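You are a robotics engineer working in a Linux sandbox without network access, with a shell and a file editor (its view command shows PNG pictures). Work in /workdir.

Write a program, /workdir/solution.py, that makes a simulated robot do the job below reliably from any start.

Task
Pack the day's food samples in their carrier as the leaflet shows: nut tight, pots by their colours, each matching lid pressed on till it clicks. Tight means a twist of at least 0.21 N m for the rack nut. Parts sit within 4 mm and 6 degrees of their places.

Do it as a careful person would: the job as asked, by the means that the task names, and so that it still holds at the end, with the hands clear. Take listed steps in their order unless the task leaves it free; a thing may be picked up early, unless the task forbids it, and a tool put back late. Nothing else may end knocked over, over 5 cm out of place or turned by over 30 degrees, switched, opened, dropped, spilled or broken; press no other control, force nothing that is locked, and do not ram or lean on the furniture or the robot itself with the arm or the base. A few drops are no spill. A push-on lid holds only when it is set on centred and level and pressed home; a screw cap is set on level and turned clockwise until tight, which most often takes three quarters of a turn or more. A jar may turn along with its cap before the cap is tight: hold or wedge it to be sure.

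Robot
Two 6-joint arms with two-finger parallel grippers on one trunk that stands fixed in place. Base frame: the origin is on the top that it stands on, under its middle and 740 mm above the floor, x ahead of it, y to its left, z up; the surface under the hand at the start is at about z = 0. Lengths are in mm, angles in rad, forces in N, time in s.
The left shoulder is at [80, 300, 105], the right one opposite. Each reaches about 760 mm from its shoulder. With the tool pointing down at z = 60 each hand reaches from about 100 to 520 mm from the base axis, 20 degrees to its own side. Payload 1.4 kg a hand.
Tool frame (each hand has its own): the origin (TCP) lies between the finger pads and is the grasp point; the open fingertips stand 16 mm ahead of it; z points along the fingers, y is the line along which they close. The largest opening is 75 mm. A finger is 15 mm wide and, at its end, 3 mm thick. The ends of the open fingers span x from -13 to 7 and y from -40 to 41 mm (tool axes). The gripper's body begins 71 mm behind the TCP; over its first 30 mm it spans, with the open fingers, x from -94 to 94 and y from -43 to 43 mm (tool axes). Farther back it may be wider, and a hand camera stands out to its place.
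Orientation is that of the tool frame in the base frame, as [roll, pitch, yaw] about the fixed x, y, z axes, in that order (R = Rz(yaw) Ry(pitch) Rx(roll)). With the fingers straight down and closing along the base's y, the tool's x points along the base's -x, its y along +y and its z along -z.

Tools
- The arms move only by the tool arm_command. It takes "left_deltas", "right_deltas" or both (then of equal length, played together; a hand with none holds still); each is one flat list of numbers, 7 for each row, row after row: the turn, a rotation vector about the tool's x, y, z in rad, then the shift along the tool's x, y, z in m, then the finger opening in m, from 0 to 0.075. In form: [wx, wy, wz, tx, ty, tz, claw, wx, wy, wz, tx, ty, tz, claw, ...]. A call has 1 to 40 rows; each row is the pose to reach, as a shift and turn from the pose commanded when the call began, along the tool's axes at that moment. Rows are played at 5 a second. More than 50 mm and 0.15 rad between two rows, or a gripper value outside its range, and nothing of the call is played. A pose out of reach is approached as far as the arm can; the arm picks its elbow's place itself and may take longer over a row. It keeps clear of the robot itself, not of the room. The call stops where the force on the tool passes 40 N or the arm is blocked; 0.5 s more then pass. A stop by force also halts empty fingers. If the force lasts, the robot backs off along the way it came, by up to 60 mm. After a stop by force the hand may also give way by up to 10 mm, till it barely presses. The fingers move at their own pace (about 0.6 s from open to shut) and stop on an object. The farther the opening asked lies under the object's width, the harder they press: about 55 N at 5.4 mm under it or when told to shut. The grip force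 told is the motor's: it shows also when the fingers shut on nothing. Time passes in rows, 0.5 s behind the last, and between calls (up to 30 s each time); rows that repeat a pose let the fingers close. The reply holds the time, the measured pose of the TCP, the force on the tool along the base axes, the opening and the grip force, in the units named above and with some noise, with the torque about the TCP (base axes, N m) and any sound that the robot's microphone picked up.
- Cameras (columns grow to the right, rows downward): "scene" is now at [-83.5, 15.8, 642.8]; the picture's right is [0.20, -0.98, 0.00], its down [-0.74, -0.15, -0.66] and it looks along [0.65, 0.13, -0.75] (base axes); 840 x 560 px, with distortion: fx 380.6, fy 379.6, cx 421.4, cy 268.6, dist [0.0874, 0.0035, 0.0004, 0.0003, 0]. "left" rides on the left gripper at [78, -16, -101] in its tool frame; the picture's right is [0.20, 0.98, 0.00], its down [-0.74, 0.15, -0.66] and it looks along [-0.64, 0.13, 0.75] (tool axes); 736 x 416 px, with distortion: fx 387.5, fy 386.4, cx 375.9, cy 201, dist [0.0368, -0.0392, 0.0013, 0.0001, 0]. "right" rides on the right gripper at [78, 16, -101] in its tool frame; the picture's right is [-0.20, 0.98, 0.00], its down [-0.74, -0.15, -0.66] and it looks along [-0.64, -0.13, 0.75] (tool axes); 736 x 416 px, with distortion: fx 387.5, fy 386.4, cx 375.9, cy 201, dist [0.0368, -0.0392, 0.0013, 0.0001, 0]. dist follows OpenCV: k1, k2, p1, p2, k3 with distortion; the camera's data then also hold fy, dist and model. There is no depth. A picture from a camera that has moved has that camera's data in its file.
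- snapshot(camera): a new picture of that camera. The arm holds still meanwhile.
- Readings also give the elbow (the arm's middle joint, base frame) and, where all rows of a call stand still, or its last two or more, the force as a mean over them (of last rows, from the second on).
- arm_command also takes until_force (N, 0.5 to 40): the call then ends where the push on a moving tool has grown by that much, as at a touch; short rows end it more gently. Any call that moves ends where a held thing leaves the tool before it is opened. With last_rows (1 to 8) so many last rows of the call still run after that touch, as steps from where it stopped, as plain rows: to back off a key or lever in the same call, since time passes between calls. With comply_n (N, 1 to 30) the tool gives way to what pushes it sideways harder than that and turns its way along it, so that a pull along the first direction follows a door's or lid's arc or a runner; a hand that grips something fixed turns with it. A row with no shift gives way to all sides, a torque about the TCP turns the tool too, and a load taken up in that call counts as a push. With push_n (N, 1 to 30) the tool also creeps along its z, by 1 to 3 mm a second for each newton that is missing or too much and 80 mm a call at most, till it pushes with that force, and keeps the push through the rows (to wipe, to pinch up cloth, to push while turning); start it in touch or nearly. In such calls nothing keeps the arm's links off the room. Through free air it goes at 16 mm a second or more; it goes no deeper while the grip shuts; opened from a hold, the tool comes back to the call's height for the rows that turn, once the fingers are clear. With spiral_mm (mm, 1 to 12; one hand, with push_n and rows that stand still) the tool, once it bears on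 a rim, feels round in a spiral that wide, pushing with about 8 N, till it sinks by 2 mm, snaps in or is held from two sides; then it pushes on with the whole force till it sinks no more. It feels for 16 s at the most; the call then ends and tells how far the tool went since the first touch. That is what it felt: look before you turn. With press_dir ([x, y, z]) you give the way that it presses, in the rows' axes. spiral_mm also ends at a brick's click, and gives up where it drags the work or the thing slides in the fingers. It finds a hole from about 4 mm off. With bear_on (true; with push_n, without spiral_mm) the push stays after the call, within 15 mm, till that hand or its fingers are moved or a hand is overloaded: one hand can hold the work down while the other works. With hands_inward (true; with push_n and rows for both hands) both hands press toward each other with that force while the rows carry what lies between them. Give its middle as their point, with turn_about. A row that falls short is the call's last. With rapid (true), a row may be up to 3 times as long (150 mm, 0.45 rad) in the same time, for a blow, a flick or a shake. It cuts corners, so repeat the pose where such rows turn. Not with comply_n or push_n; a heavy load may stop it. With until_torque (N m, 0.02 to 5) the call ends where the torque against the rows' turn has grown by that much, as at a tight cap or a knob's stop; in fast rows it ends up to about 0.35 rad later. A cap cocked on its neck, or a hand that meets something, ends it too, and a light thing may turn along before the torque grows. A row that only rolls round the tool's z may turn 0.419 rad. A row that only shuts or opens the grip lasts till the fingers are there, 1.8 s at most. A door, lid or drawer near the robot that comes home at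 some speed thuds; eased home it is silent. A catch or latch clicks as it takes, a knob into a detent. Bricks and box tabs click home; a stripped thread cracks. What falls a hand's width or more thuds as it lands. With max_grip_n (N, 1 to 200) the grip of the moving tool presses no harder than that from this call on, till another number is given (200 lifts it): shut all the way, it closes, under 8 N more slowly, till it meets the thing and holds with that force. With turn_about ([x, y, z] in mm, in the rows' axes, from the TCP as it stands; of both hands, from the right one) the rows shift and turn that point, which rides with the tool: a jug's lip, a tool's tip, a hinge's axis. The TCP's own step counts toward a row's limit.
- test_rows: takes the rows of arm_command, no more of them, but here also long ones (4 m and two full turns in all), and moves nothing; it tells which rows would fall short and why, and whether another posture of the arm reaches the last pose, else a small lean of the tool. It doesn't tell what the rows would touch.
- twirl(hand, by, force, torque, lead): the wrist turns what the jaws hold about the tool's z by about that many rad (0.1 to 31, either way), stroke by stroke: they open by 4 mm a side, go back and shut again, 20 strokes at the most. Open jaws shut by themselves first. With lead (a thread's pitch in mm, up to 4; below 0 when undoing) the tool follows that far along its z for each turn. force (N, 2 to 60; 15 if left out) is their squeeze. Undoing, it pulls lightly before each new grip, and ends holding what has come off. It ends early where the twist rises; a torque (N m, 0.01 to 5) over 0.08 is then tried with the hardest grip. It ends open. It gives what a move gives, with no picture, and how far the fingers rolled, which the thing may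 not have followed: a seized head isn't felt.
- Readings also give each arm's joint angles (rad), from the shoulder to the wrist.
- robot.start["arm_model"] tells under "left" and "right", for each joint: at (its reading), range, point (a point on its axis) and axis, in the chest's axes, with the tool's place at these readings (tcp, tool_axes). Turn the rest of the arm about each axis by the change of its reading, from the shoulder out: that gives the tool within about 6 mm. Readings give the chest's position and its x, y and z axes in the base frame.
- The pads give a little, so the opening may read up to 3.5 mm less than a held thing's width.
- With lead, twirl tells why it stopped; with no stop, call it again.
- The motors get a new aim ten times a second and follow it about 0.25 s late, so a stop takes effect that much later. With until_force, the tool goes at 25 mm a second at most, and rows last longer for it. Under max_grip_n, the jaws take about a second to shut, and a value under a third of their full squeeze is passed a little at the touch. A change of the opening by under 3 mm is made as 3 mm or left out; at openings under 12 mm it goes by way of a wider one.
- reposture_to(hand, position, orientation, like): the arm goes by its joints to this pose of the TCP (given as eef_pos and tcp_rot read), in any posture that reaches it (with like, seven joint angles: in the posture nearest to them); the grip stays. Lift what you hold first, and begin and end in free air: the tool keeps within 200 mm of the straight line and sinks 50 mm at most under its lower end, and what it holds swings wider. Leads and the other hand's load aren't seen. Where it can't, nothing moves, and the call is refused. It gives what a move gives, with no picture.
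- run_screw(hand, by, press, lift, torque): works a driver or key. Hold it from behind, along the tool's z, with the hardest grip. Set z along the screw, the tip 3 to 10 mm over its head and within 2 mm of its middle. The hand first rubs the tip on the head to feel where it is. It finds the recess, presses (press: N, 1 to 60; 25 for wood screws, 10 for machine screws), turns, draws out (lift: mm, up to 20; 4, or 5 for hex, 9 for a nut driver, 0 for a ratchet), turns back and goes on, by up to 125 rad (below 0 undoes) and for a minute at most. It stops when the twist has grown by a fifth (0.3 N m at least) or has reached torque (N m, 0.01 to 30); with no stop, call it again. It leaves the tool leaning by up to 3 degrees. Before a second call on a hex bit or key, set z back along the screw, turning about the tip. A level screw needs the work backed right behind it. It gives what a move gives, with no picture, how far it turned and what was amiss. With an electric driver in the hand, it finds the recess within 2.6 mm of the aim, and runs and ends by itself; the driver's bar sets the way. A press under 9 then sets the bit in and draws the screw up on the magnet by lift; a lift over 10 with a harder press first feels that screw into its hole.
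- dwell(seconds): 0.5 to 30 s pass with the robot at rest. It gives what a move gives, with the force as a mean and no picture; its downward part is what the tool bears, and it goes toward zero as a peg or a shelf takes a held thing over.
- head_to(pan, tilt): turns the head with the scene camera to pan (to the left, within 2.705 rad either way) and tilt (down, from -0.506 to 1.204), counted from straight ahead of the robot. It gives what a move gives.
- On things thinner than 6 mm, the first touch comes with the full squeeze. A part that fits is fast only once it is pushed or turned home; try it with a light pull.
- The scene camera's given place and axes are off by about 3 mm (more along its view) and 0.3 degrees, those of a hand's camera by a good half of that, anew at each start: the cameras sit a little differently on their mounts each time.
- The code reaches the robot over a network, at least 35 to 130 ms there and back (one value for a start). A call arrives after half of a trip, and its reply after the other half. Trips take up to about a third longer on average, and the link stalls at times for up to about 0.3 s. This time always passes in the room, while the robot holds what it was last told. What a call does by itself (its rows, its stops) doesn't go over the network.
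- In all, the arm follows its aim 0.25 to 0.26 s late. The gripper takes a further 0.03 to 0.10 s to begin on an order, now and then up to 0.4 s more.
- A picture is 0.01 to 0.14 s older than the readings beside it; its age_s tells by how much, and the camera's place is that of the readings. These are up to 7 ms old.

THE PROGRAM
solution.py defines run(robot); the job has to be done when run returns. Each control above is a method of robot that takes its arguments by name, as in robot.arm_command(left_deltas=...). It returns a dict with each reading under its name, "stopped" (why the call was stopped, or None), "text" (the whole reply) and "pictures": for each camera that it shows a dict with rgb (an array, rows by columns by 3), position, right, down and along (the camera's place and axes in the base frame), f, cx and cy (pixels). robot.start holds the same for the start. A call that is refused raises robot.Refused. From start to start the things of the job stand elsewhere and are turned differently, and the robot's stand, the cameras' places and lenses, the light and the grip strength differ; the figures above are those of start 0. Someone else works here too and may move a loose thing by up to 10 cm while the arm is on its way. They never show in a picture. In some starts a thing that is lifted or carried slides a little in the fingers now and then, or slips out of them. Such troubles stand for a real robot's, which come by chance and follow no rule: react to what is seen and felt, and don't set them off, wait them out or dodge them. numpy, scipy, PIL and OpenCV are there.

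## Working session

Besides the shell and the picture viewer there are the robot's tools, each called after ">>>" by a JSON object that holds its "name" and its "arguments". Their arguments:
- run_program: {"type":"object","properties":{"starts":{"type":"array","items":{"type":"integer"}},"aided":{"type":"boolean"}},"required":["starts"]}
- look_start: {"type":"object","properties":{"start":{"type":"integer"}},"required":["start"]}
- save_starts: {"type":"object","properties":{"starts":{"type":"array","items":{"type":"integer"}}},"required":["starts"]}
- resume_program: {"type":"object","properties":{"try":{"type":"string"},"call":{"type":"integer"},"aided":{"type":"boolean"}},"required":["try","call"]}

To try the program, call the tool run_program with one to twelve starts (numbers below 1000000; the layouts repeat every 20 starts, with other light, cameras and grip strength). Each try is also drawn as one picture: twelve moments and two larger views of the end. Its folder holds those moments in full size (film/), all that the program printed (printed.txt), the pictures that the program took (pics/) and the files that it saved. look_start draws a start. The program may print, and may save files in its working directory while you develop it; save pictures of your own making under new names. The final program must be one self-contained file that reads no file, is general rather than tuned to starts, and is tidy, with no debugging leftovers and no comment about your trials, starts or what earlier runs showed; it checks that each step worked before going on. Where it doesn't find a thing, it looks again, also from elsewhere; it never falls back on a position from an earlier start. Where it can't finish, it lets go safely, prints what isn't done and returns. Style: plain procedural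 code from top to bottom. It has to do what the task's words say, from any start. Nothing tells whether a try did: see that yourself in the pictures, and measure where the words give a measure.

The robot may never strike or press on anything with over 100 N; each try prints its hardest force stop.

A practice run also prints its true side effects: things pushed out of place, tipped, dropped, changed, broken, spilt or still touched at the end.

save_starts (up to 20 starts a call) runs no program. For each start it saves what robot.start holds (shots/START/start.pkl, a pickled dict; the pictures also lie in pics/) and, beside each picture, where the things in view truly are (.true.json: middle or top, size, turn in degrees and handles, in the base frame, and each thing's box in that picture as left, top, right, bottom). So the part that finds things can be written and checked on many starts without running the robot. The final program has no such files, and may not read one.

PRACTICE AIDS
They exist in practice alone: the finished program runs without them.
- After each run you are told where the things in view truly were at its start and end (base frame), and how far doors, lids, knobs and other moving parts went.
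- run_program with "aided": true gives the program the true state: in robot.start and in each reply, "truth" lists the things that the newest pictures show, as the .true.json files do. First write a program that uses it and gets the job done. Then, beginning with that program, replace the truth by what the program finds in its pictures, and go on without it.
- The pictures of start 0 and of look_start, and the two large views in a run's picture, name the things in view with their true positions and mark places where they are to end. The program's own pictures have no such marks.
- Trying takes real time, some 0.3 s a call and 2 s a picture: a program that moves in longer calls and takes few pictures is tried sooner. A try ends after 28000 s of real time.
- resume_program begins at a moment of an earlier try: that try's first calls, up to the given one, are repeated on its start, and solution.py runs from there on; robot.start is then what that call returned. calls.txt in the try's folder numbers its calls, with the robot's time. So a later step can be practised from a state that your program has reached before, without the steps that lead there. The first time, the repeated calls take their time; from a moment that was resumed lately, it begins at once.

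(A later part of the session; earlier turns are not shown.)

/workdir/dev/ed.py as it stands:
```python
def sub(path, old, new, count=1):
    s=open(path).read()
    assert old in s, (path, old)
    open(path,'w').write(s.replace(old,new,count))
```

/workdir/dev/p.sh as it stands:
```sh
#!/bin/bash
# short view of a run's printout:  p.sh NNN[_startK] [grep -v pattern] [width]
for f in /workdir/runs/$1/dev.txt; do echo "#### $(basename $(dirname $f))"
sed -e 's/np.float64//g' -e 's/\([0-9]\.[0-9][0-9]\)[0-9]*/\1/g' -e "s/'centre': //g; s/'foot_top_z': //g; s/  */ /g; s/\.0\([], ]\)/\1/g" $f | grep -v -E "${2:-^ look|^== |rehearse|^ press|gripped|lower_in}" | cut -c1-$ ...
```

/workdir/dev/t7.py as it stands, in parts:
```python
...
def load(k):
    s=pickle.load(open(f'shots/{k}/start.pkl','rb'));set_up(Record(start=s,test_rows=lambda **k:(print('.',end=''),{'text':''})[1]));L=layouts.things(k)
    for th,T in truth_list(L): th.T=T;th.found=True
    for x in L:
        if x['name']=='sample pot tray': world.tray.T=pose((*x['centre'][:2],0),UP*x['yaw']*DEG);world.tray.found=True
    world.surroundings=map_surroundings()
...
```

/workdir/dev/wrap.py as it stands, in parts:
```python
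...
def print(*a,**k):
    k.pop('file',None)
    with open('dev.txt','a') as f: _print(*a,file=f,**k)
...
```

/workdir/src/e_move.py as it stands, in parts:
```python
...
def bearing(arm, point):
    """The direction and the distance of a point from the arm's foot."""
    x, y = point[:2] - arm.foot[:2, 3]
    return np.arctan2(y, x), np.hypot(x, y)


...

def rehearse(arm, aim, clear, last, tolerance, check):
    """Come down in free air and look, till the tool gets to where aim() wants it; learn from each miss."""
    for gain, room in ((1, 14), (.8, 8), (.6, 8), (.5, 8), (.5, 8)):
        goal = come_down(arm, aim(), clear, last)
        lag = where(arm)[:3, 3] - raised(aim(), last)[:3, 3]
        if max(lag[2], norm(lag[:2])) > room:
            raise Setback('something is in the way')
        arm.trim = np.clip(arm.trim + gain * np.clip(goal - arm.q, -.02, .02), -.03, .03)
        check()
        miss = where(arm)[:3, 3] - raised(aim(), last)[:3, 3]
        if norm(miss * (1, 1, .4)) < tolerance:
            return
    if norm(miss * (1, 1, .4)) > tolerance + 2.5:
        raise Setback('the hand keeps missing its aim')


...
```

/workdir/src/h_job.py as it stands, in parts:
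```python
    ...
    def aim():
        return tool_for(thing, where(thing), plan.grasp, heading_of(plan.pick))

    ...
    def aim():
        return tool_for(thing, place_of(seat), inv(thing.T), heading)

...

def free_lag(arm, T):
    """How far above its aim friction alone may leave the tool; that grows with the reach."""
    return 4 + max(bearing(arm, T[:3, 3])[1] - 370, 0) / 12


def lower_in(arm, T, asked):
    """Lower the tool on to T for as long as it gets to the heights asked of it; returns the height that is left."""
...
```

```bash
cd /workdir && dev/p.sh 034_start100 'XXXX' 200 | grep -A14 -m1 "PLAN blue pot"; python3 - <<'E'
import pickle,numpy as np
L=pickle.load(open('/workdir/runs/034_start100/log.pkl','rb'))
for n,name,k,r in L:
    if 252<=n<=256 or 293<=n<=300:
        t=[ (x['name'][:5],x['centre'],x['yaw'],x['tilt'],x['foot_top_z']) for x in (r.get('truth') or []) if ('omelette' if n>280 else 'salad') in x['name']]
        print(n,name,len(k.get('right_deltas',[]))//7,r.get('clock'),r.get('right_eef_pos'),r.get('right_width'),r.get('right_finger_force'),r.get('heard'),t)
        if n in(254,295): print(np.array(k['right_deltas']).reshape(-1,7)[:14].round(3))
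E
python3 dev/v.py 034_start100 $(ls runs/034_start100/look_*.pkl | sed 's/.*look_//; s/.pkl//' | awk '$1>295' | head -6)
```

```text
PLAN blue pot right open 62 lean 15 shift -1 z53 pick r236 h -8 put r423 h -42 cost 1.2 tip 0 top 134 
 look 289 right: rack 0.85/0.4 0.7,0.1 | rlid 0.97/0.6 0,0 | blid 1.00/1 0.1,0 | glid 1.00/1 0.1,0 | ylid 1.00/1 0,0 | bpot 0.93/0.7 0.1,0 | ypot 0.95/0.5 0.1,0 | ptray 0.90/0.6 0.2,0.0
 look 291 right: rack 0.83/0.3 0.5,0.1 | rlid 1.00/0.5 0.3,0.1 | blid 1.00/1 0.1,0 | glid 0.98/0.7 0,0 | ylid 0.98/1 0.1,0 | bpot 0.96/0.9 0,0 | ypot 0.88/0.7 0,0 | ptray 0.95/0.5 0.1,0.0
 rehearse at 38: track [2.4 1. 1.1] miss [2.5 0.8 1. ] rot [ 0.3 -0.2 0.2] trim [-2. -7. 1. 1. -2. 2.]
 look 293 right: rack 0.84/0.1 0.4,0.1 | blid 0.95/1 0.6,0.1 | glid 1.00/0.4 0.2,0 | ylid 0.98/0.7 0.1,0 | bpot 0.81/1 0.1,0 | ypot 0.83/0.8 0.1,0.1 | ptray 0.93/0.5 0.2,0.1
 rehearse at 0: track [-0.9 -0.1 0. ] miss [-1.2 0.2 0.2] rot [0.3 0.3 0.2] trim [ 3. -4. -2. 1. 5. 8.]
 gripped 44.1
== checkpoint 294 gripped t=795 cpu 59
 [295 arm_command t=799] stopped in row 12 (right hand): the held thing left the tool; the commanded pose is now the measured one | stopped in row 12 (right hand): the held thing left the tool; the co
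stopped in row 12 (right hand): the held thing left the tool; the commanded pose is now the measured one
the blue pot slipped out
 look 298 scene: carrier 0.95/0.4 0,0 | rack 0.87/0.7 0,0 | rlid 0.97/0.6 0,0 | glid 1.00/0.4 0,0 | ylid 1.00/0.4 0,0 | rpot 0.94/1 0,0 | gpot 0.90/1 0,0 | ypot 0.90/1 0,0 | nut 0.80/0.8 0,0 | ptray 0
FIND blue pot
== checkpoint 298 find t=803 cpu 60
 look 302 scene: carrier 0.95/0.4 0,0 | rack 0.87/0.7 0,0 | rlid 1.00/1 0,0 | blid 1.00/1 0,0 | glid 1.00/1 0,0 | ylid 1.00/1 0,0 | rpot 0.91/1 0,0 | gpot 0.91/1 0,0 | ypot 0.87/1 0,0 | nut 0.80/0.8 0
252 snapshot 0 None None None None None [('salad', [384.0, -180.0, 37.0], -92.0, 0, [4.0, 70.0])]
253 arm_command 4 690.8 [386.4, -187.8, 50.9] 43.9 21.6 None [('salad', [384.0, -180.0, 37.0], -92.0, 0, [4.0, 70.0])]
254 arm_command 40 694.6 [343.4, -173.4, 82.8] 20.2 0.0 None [('salad', [352.0, -175.0, 37.0], -84.0, 0, [4.0, 70.0])]
[[-0.001 -0.022  0.003 -0.007 -0.    -0.021  0.   ]
 [-0.001 -0.022  0.003 -0.008 -0.    -0.022  0.   ]
 [-0.001 -0.018  0.001  0.001 -0.001 -0.017  0.   ]
 [-0.005 -0.022 -0.024 -0.002  0.001 -0.04   0.   ]
 [-0.021 -0.017 -0.035  0.006  0.004 -0.035  0.   ]
 [-0.025 -0.017 -0.049  0.011  0.006 -0.036  0.   ]
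 [-0.031 -0.017 -0.067  0.015  0.008 -0.037  0.   ]
 [-0.038 -0.017 -0.088  0.019  0.011 -0.039  0.   ]
 [-0.046 -0.018 -0.114  0.024  0.014 -0.04   0.   ]
 [-0.055 -0.018 -0.142  0.028  0.018 -0.041  0.   ]
 [-0.065 -0.019 -0.175  0.032  0.023 -0.042  0.   ]
 [-0.076 -0.019 -0.21   0.036  0.027 -0.043  0.   ]
 [-0.089 -0.02  -0.248  0.04   0.033 -0.044  0.   ]
 [-0.102 -0.02  -0.289  0.044  0.038 -0.045  0.   ]]
255 arm_command 9 697.0 [343.2, -173.6, 133.1] 0.5 0.1 None [('salad', [352.0, -175.0, 37.0], -84.0, 0, [4.0, 70.0])]
256 arm_command 11 699.9 [384.5, -187.4, 103.9] 0.5 0.0 None [('salad', [352.0, -175.0, 37.0], -84.0, 0, [4.0, 70.0])]
293 snapshot 0 None None None None None [('omele', [254.0, -176.0, 37.0], -92.0, 0, [4.0, 70.0])]
294 arm_command 4 795.4 [256.9, -186.8, 54.1] 44.1 22.8 None [('omele', [254.0, -176.0, 37.0], -92.0, 0, [4.0, 70.0])]
295 arm_command 25 799.4 [304.3, -114.8, 123.7] 12.6 0.0 None [('omele', [246.0, -92.0, 29.0], -96.0, 84, [-4.0, 63.0])]
[[ 0.    -0.024  0.002 -0.005 -0.    -0.019  0.   ]
 [ 0.    -0.024  0.002 -0.007 -0.    -0.031  0.   ]
 [ 0.    -0.024  0.002 -0.008 -0.    -0.037  0.   ]
 [ 0.001 -0.014  0.01  -0.022  0.004 -0.027  0.   ]
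 [ 0.016 -0.016  0.017 -0.032  0.005 -0.025  0.   ]
 [ 0.019 -0.016  0.027 -0.042  0.009 -0.023  0.   ]
 [ 0.027  0.007  0.04  -0.046  0.013 -0.024  0.   ]
 [ 0.033  0.007  0.057 -0.057  0.02  -0.027  0.   ]
 [ 0.041  0.006  0.078 -0.066  0.027 -0.03   0.   ]
 [ 0.049  0.005  0.1   -0.076  0.036 -0.032  0.   ]
 [ 0.053  0.004  0.112 -0.084  0.04  -0.048  0.   ]
 [ 0.057  0.003  0.123 -0.09   0.045 -0.063  0.   ]
 [ 0.066  0.002  0.148 -0.098  0.055 -0.062  0.   ]
 [ 0.074  0.     0.172 -0.106  0.066 -0.061  0.   ]]
296 arm_command 4 801.0 [304.4, -114.9, 123.7] 42.1 0.1 None [('omele', [246.0, -92.0, 29.0], -96.0, 84, [-4.0, 63.0])]
297 arm_command 5 802.6 [303.6, -115.8, 138.1] 42.1 0.1 None [('omele', [246.0, -92.0, 29.0], -96.0, 84, [-4.0, 63.0])]
298 snapshot 0 None None None None None [('omele', [246.0, -92.0, 29.0], -96.0, 84, [-4.0, 63.0])]
299 arm_command 40 812.0 [209.0, -511.0, 190.4] 42.1 0.0 None [('omele', [246.0, -92.0, 29.0], -96.0, 84, [-4.0, 63.0])]
300 arm_command 2 813.0 [208.7, -511.3, 190.4] 42.1 0.0 None [('omele', [246.0, -92.0, 29.0], -96.0, 84, [-4.0, 63.0])]
298 {'carrier': True, 'rack': True, 'red lid': True, 'green lid': True, 'yellow lid': True, 'red pot': True, 'green pot': True, 'yellow pot': True, 'nut': True, 'pot tray': True}
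302 {'carrier': True, 'rack': True, 'red lid': True, 'blue lid': True, 'green lid': True, 'yellow lid': True, 'red pot': True, 'green pot': True, 'yellow pot': True, 'nut': True, 'pot tray': True}
305 {'rack': True, 'red lid': True, 'blue lid': True, 'green lid': True, 'yellow lid': True, 'red pot': True, 'blue pot': False, 'nut': True, 'pot tray': True}
307 {'rack': True, 'red lid': True, 'green lid': True, 'yellow lid': True, 'red pot': True, 'blue pot': False, 'green pot': True, 'yellow pot': True, 'nut': True, 'pot tray': True}
309 {'rack': True, 'red lid': True, 'blue lid': True, 'green lid': True, 'yellow lid': True, 'green pot': True, 'pot tray': True}
311 {'rack': True, 'red lid': True, 'blue lid': True, 'green lid': True, 'yellow lid': True, 'red pot': True, 'green pot': True, 'yellow pot': True, 'nut': True, 'pot tray': True}
```

View /workdir/v/m.png

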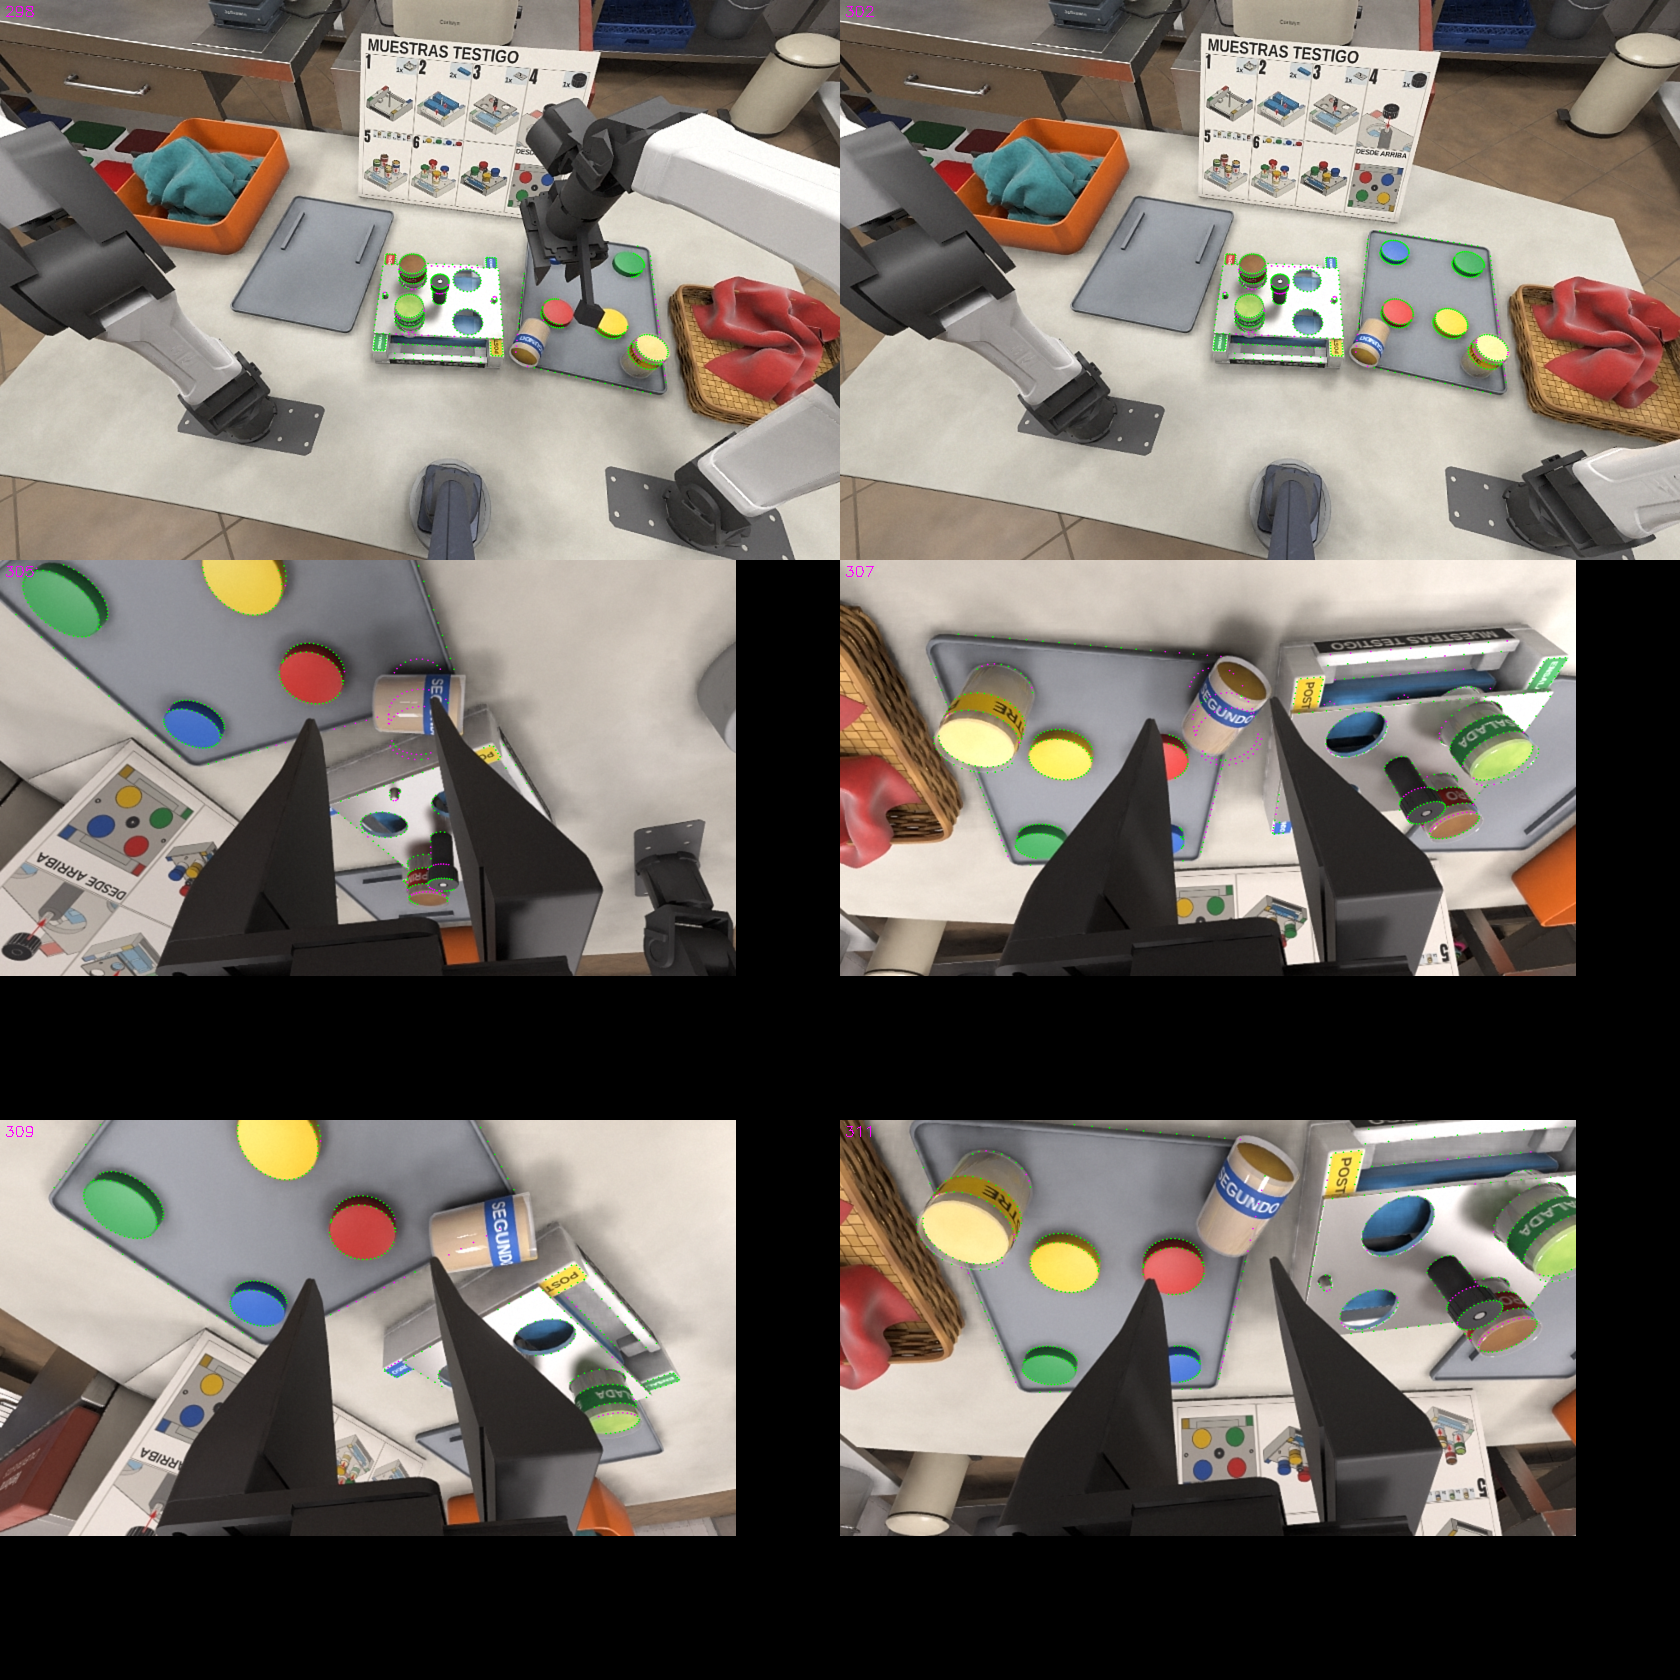

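```bash
cd /workdir && for r in 034_start103 034_start109 034_start112; do dev/p.sh $r '^ look|^== ' 200 | grep -B5 -A5 "in the way"; done; python3 - <<'E'
import pickle,numpy as np,re
for run in('034_start103','034_start109','034_start112'):
    L=pickle.load(open('/workdir/runs/%s/log.pkl'%run,'rb'));t=open('/workdir/runs/%s/dev.txt'%run).read();t=t[:t.index('in the way')];n0=int(re.findall(r'look (\d+)',t)[-1])
    for n,name,k,r in L:
        if n0-3<=n<=n0+2 and name=='arm_command':
            a='left' if 'left_deltas' in k else 'right'
            print(run,n,a,len(k[a+'_deltas'])//7,r[a+'_eef_pos'],r[a+'_force'],r[a+'_joint angles'] if a+'_joint angles' in r else '')
E
```

```text
NOTICED ['cold pack 2']
the cold pack 2 has moved
PLAN cold pack 2 left open 57 lean 20 shift 51 z26 pick r236 h -63 put r341 h 46 cost 13.2 tip 0 top 144 
 rehearse at 22: track [-0.9 1.5 -1.6] miss [-1.2 1.6 -1.6] rot [0.3 0.2 0.3] trim [ -3. -10. -6. 2. 4. -1.]
 rehearse at 0: track [ 2.2 -0.4 2.4] miss [ 1.7 -1.1 2.4] rot [-0.2 -0.4 -0. ] trim [-2. -5. -1. 3. 4. 2.]
something is in the way
PLAN cold pack 2 left open 57 lean 25 shift 50 z26 pick r236 h -63 put r341 h 46 cost 16.3 tip 0 top 144 
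 rehearse at 22: track [-1.1 0.9 -0.4] miss [-1.2 1.4 -0.7] rot [0.2 0.1 0.5] trim [-0. -3. -6. 1. 5. 4.]
 rehearse at 0: track [ 1.5 -0.1 -0.2] miss [ 1.3 0.2 -0.3] rot [-0.2 0.1 -0. ] trim [ -3. -10. -2. 2. -0. 1.]
 gripped 49.7
 rehearse at 52: track [-3.4 -0.1 -1.7] miss [-3.4 -0. -1.7] rot [ 0.4 0.4 -0.2] trim [ -2. -5. -13. -1. -3. -3.]
NOTICED ['nut']
the nut has moved
PLAN nut right open 42 lean -10 shift 2 z19 pick r209 h -33 put r369 h-111 cost 2.8 tip 0 top 142 
 rehearse at 20: track [-0.3 -0.3 1.1] miss [ 0. -0.5 1.2] rot [-0. -0.3 0.4] trim [-0. -3. -0. -2. -1. 6.]
 rehearse at 0: track [ 0.9 0.2 11.9] miss [-0. 0.2 11.9] rot [-0.1 -0.2 -0.3] trim [ -1. 17. 20. -22. -3. -1.]
something is in the way
PLAN nut right open 42 lean 5 shift -1 z25 pick r205 h -3 put r368 h -6 cost 4.8 tip 0 top 148 
 rehearse at 20: track [ 0.8 0.3 -0. ] miss [ 0.7 -0. -0.2] rot [-0.1 0.3 0.3] trim [ -1. -12. 3. -2. 2. 6.]
 rehearse at 0: track [ 0.2 -0.8 1.2] miss [ 0.2 -0.2 1. ] rot [ 0.1 -0.4 -0.3] trim [ 1. -4. 0. -1. -3. 1.]
 gripped 26.5
 rehearse at 19: track [-0.4 0.6 1.8] miss [-0.5 2.1 1.2] rot [ 0.1 -0. 0.7] trim [-2. -0. 1. -3. -3. 5.]
PLAN red pot right open 62 lean 35 shift -1 z52 pick r378 h -19 put r565 h 3 cost 4.5 tip 0 top 125 
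 rehearse at 38: track [-0.9 0.8 3. ] miss [-0.9 0.9 2.9] rot [ 0.3 -0. 0.2] trim [ 1. 2. 0. -8. 6. 1.]
 rehearse at 0: track [ 0.8 -0.4 -0.7] miss [ 0.8 -0.5 -1.1] rot [-0.1 0.1 0. ] trim [ 1. -2. 1. -5. 5. 4.]
 gripped 44.2
 rehearse at 35: track [-3.8 1.3 -8.9] miss [ -5. 0.8 -12.3] rot [-1.9 1.2 -0.3] trim [ -2. -4. -19. -8. -4. -1.]
something is in the way
 rehearse at 35: track [-3.8 0.8 -1.4] miss [-4. 1.8 -1.8] rot [-0.1 0.9 0.3] trim [ -2. -5. -4. -16. 2. -0.]
 rehearse at 28: track [-0.4 0.4 -0.1] miss [-0.7 0.7 -0.2] rot [ 0.1 -0.1 -0.1] trim [ -3. -2. -10. -12. 0. -3.]
 lower_in left 1 off [ 0.8 -1.1 1. ]
 placed [367.6 55. -28.2] tilt 0.9 NOT SEATED red pot: true [420, -196] z[4, 70] yaw -92 tilt 0
PLAN red pot right open 62 lean 40 shift -1 z52 pick r379 h -50 put r565 h -27 cost 5 tip 0 top 124 
034_start103 92 left 12 [254.6, 188.7, 45.8] [2.3, -0.4, -0.7] [0.456, -0.112, 0.0, 2.231, 0.979, 1.25, -1.152]
034_start103 94 left 19 [256.3, 185.6, 28.0] [0.1, 0.0, -0.7] [0.463, -0.089, 0.0, 2.286, 0.887, 1.246, -1.148]
034_start103 96 left 21 [252.6, 188.7, 39.0] [1.4, -0.2, 14.6] [0.457, -0.108, 0.0, 2.257, 0.949, 1.246, -1.145]
034_start103 97 left 9 [254.8, 188.1, 90.3] [-1.6, 0.2, -0.5] [0.454, -0.159, 0.0, 2.091, 1.154, 1.246, -1.145]
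034_start109 138 right 12 [225.5, -169.9, 45.9] [-1.9, 0.3, -1.2] [0.489, 0.129, 0.0, 2.065, 1.121, 1.452, 0.41]
034_start109 140 right 19 [225.8, -168.8, 36.6] [-0.4, 1.1, 9.8] [0.489, 0.143, 0.0, 2.089, 1.079, 1.45, 0.422]
034_start109 142 right 20 [224.2, -170.8, 35.2] [-1.1, 1.7, 14.1] [0.492, 0.136, 0.0, 2.101, 1.073, 1.459, 0.419]
034_start109 143 right 9 [224.6, -171.4, 85.4] [-1.0, 0.0, -0.5] [0.492, 0.068, 0.0, 1.965, 1.271, 1.463, 0.417]
034_start112 243 right 9 [377.4, 151.1, 121.9] [0.8, 1.5, 0.0] [0.941, 0.892, 0.0, 0.599, 1.108, 1.487, -0.117]
034_start112 245 right 12 [376.2, 150.6, 99.8] [-1.0, -2.1, -3.1] [0.942, 0.956, 0.0, 0.552, 1.147, 1.489, -0.113]
034_start112 247 right 15 [380.1, 153.3, 125.9] [0.2, 1.7, 1.8] [0.939, 0.923, 0.0, 0.525, 1.141, 1.48, -0.12]
034_start112 248 right 4 [380.8, 153.7, 133.6] [1.3, 1.3, -0.7] [0.939, 0.977, 0.0, 0.389, 1.222, 1.48, -0.12]
```

```bash
cd /workdir && python3 - <<'E'
import sys; sys.path.insert(0,'dev')
from ed import sub
s=open('src/h_job.py').read()
blk='''def free_lag(arm, T):
    """How far above its aim friction alone may leave the tool; that grows with the reach."""
    return 4 + max(bearing(arm, T[:3, 3])[1] - 370, 0) / 12


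'''
sub('src/h_job.py',blk,'')
sub('src/e_move.py','def rehearse(',blk+'def rehearse(')
sub('src/e_move.py','((1, 14), (.8, 8), (.6, 8), (.5, 8), (.5, 8))','((1, 10), (.8, 4), (.6, 4), (.5, 4), (.5, 4))')
sub('src/e_move.py','> room:','> free_lag(arm, aim()) + room:')
E
dev/build.sh; python3 dev/v.py 034_start109 139 141 && cp v/m.png v/m1.png && python3 dev/v.py 034_start103 93 95 && python3 -c "
import cv2,numpy as np
cv2.imwrite('v/m.png',np.vstack([cv2.imread('v/m1.png'),cv2.imread('v/m.png')]))"
```

```text
139 {'red lid': True, 'yellow lid': True, 'blue pot': True, 'nut': True}
141 {'red lid': True, 'blue pot': True, 'nut': True}
93 {'carrier': True, 'cold pack 1': True, 'cold pack 2': True, 'red lid': True, 'yellow lid': True, 'nut': True}
95 {'cold pack 1': True, 'cold pack 2': True, 'red lid': True, 'nut': True}
```

View /workdir/v/m.png

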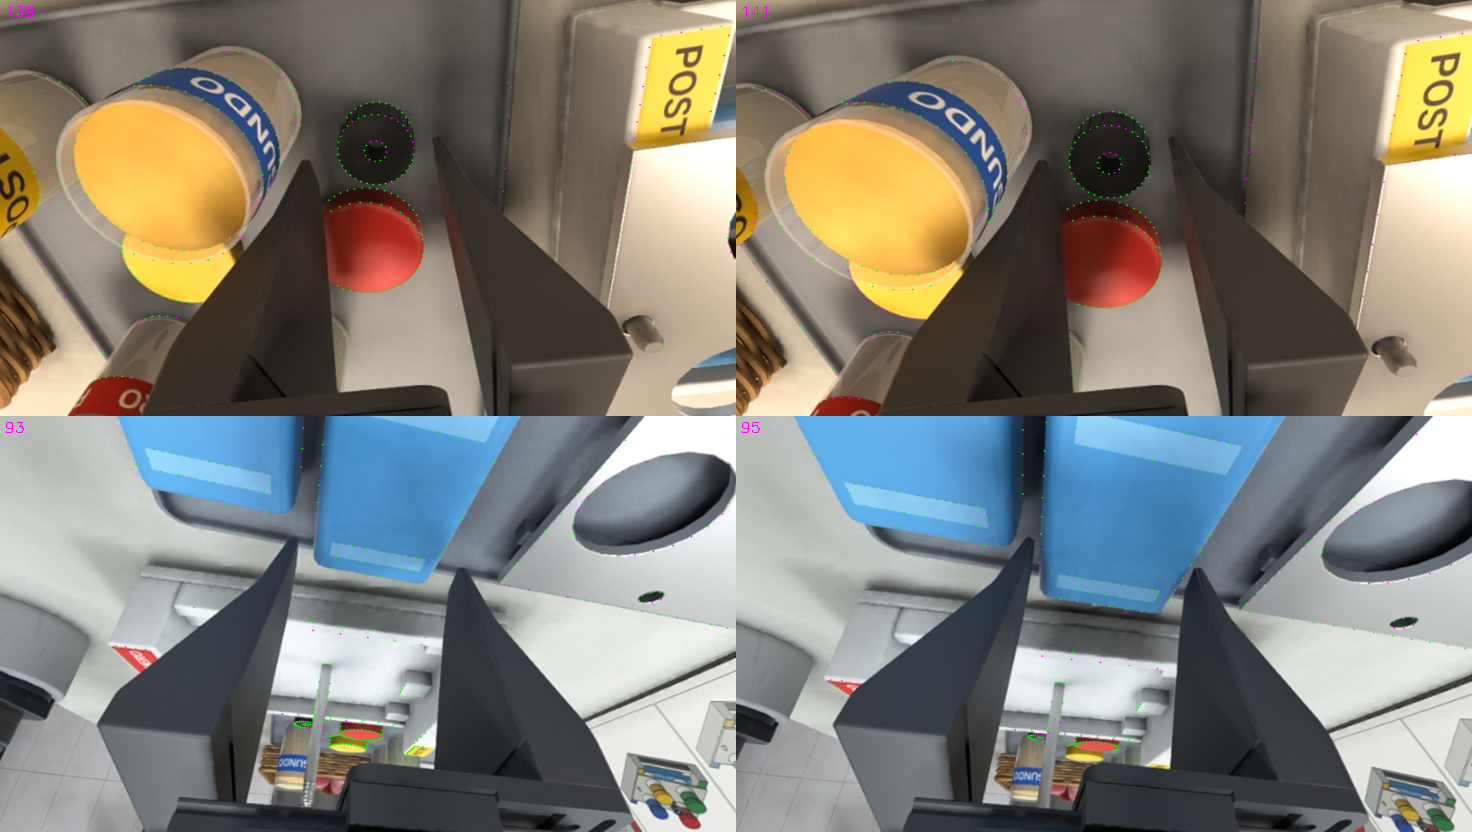

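```bash
cd /workdir && cp -r src /tmp/src_ctx9b && python3 - <<'E'
import pickle,glob,numpy as np
# runs with lying pots: calls with pictures
for f in sorted(glob.glob('/workdir/runs/03*/log.pkl')):
    L=pickle.load(open(f,'rb'));seen={}
    for n,name,k,r in L:
        for t in r.get('truth') or []:
            if t['name'].endswith('sample pot') and t['tilt']>60 and name=='snapshot': seen.setdefault(t['name'],[]).append((n,t['centre'],t['tilt']))
    for k,v in seen.items(): print(f.split('/')[-2],k,len(v),v[0],v[-1])
L=pickle.load(open('/workdir/runs/034_start100/log.pkl','rb'))
print([t for t in [x for x in L if x[0]==302][0][3]['truth'] if 'omel' in t['name']])
E
cat dev/t21.py
```

```text
031_start42 lentil sample pot 329 (335, [401.0, -200.0, 26.0], 89) (1055, [401.0, -200.0, 26.0], 89)
032_start33 lentil sample pot 86 (474, [301.0, -294.0, 26.0], 90) (669, [301.0, -294.0, 26.0], 90)
032_start45 salad sample pot 80 (320, [343.0, -186.0, 26.0], 91) (532, [343.0, -186.0, 26.0], 91)
032_start47 salad sample pot 80 (382, [371.0, -216.0, 26.0], 90) (565, [371.0, -216.0, 26.0], 90)
034_start100 omelette sample pot 86 (298, [246.0, -92.0, 29.0], 84) (518, [246.0, -92.0, 29.0], 84)
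[{'name': 'omelette sample pot', 'centre': [246.0, -92.0, 29.0], 'size': [45.0, 45.0, 66.0], 'yaw': -96.0, 'tilt': 84, 'foot_top_z': [-4.0, 63.0]}]
"""t21.py RUN name lastx lasty call...: offline search for a lost thing"""
import sys; sys.path.insert(0,'dev')
from v import *
run,name=sys.argv[1:3];last=np.array([float(sys.argv[3]),float(sys.argv[4]),0])
for n in map(int,sys.argv[5:]):
    cam=load_look(run,n)
    for t in world.things: t.sure=getattr(t,'sure',True)
    th=[t for t in world.things if t.name==name][0];th.found=False;th.not_at=[]
    v=look(cam);fits=[];_m=core.match
    def m(*a):
        f=_m(*a);fits.append(f);return f
    core.match=m;t0=time.time();r=search_fallen(v,th,last);core.match=_m
    print(n,cam.name,r,where(th)[:3,3].round(1),'tilt %.0f yaw %.0f'%(tilt_of(where(th))/DEG,yaw_of(where(th))/DEG),'t %.1f'%(time.time()-t0),' '.join('%.2f/%.1f'%(f.merit,f.share) if f else '-' for f in fits))
```

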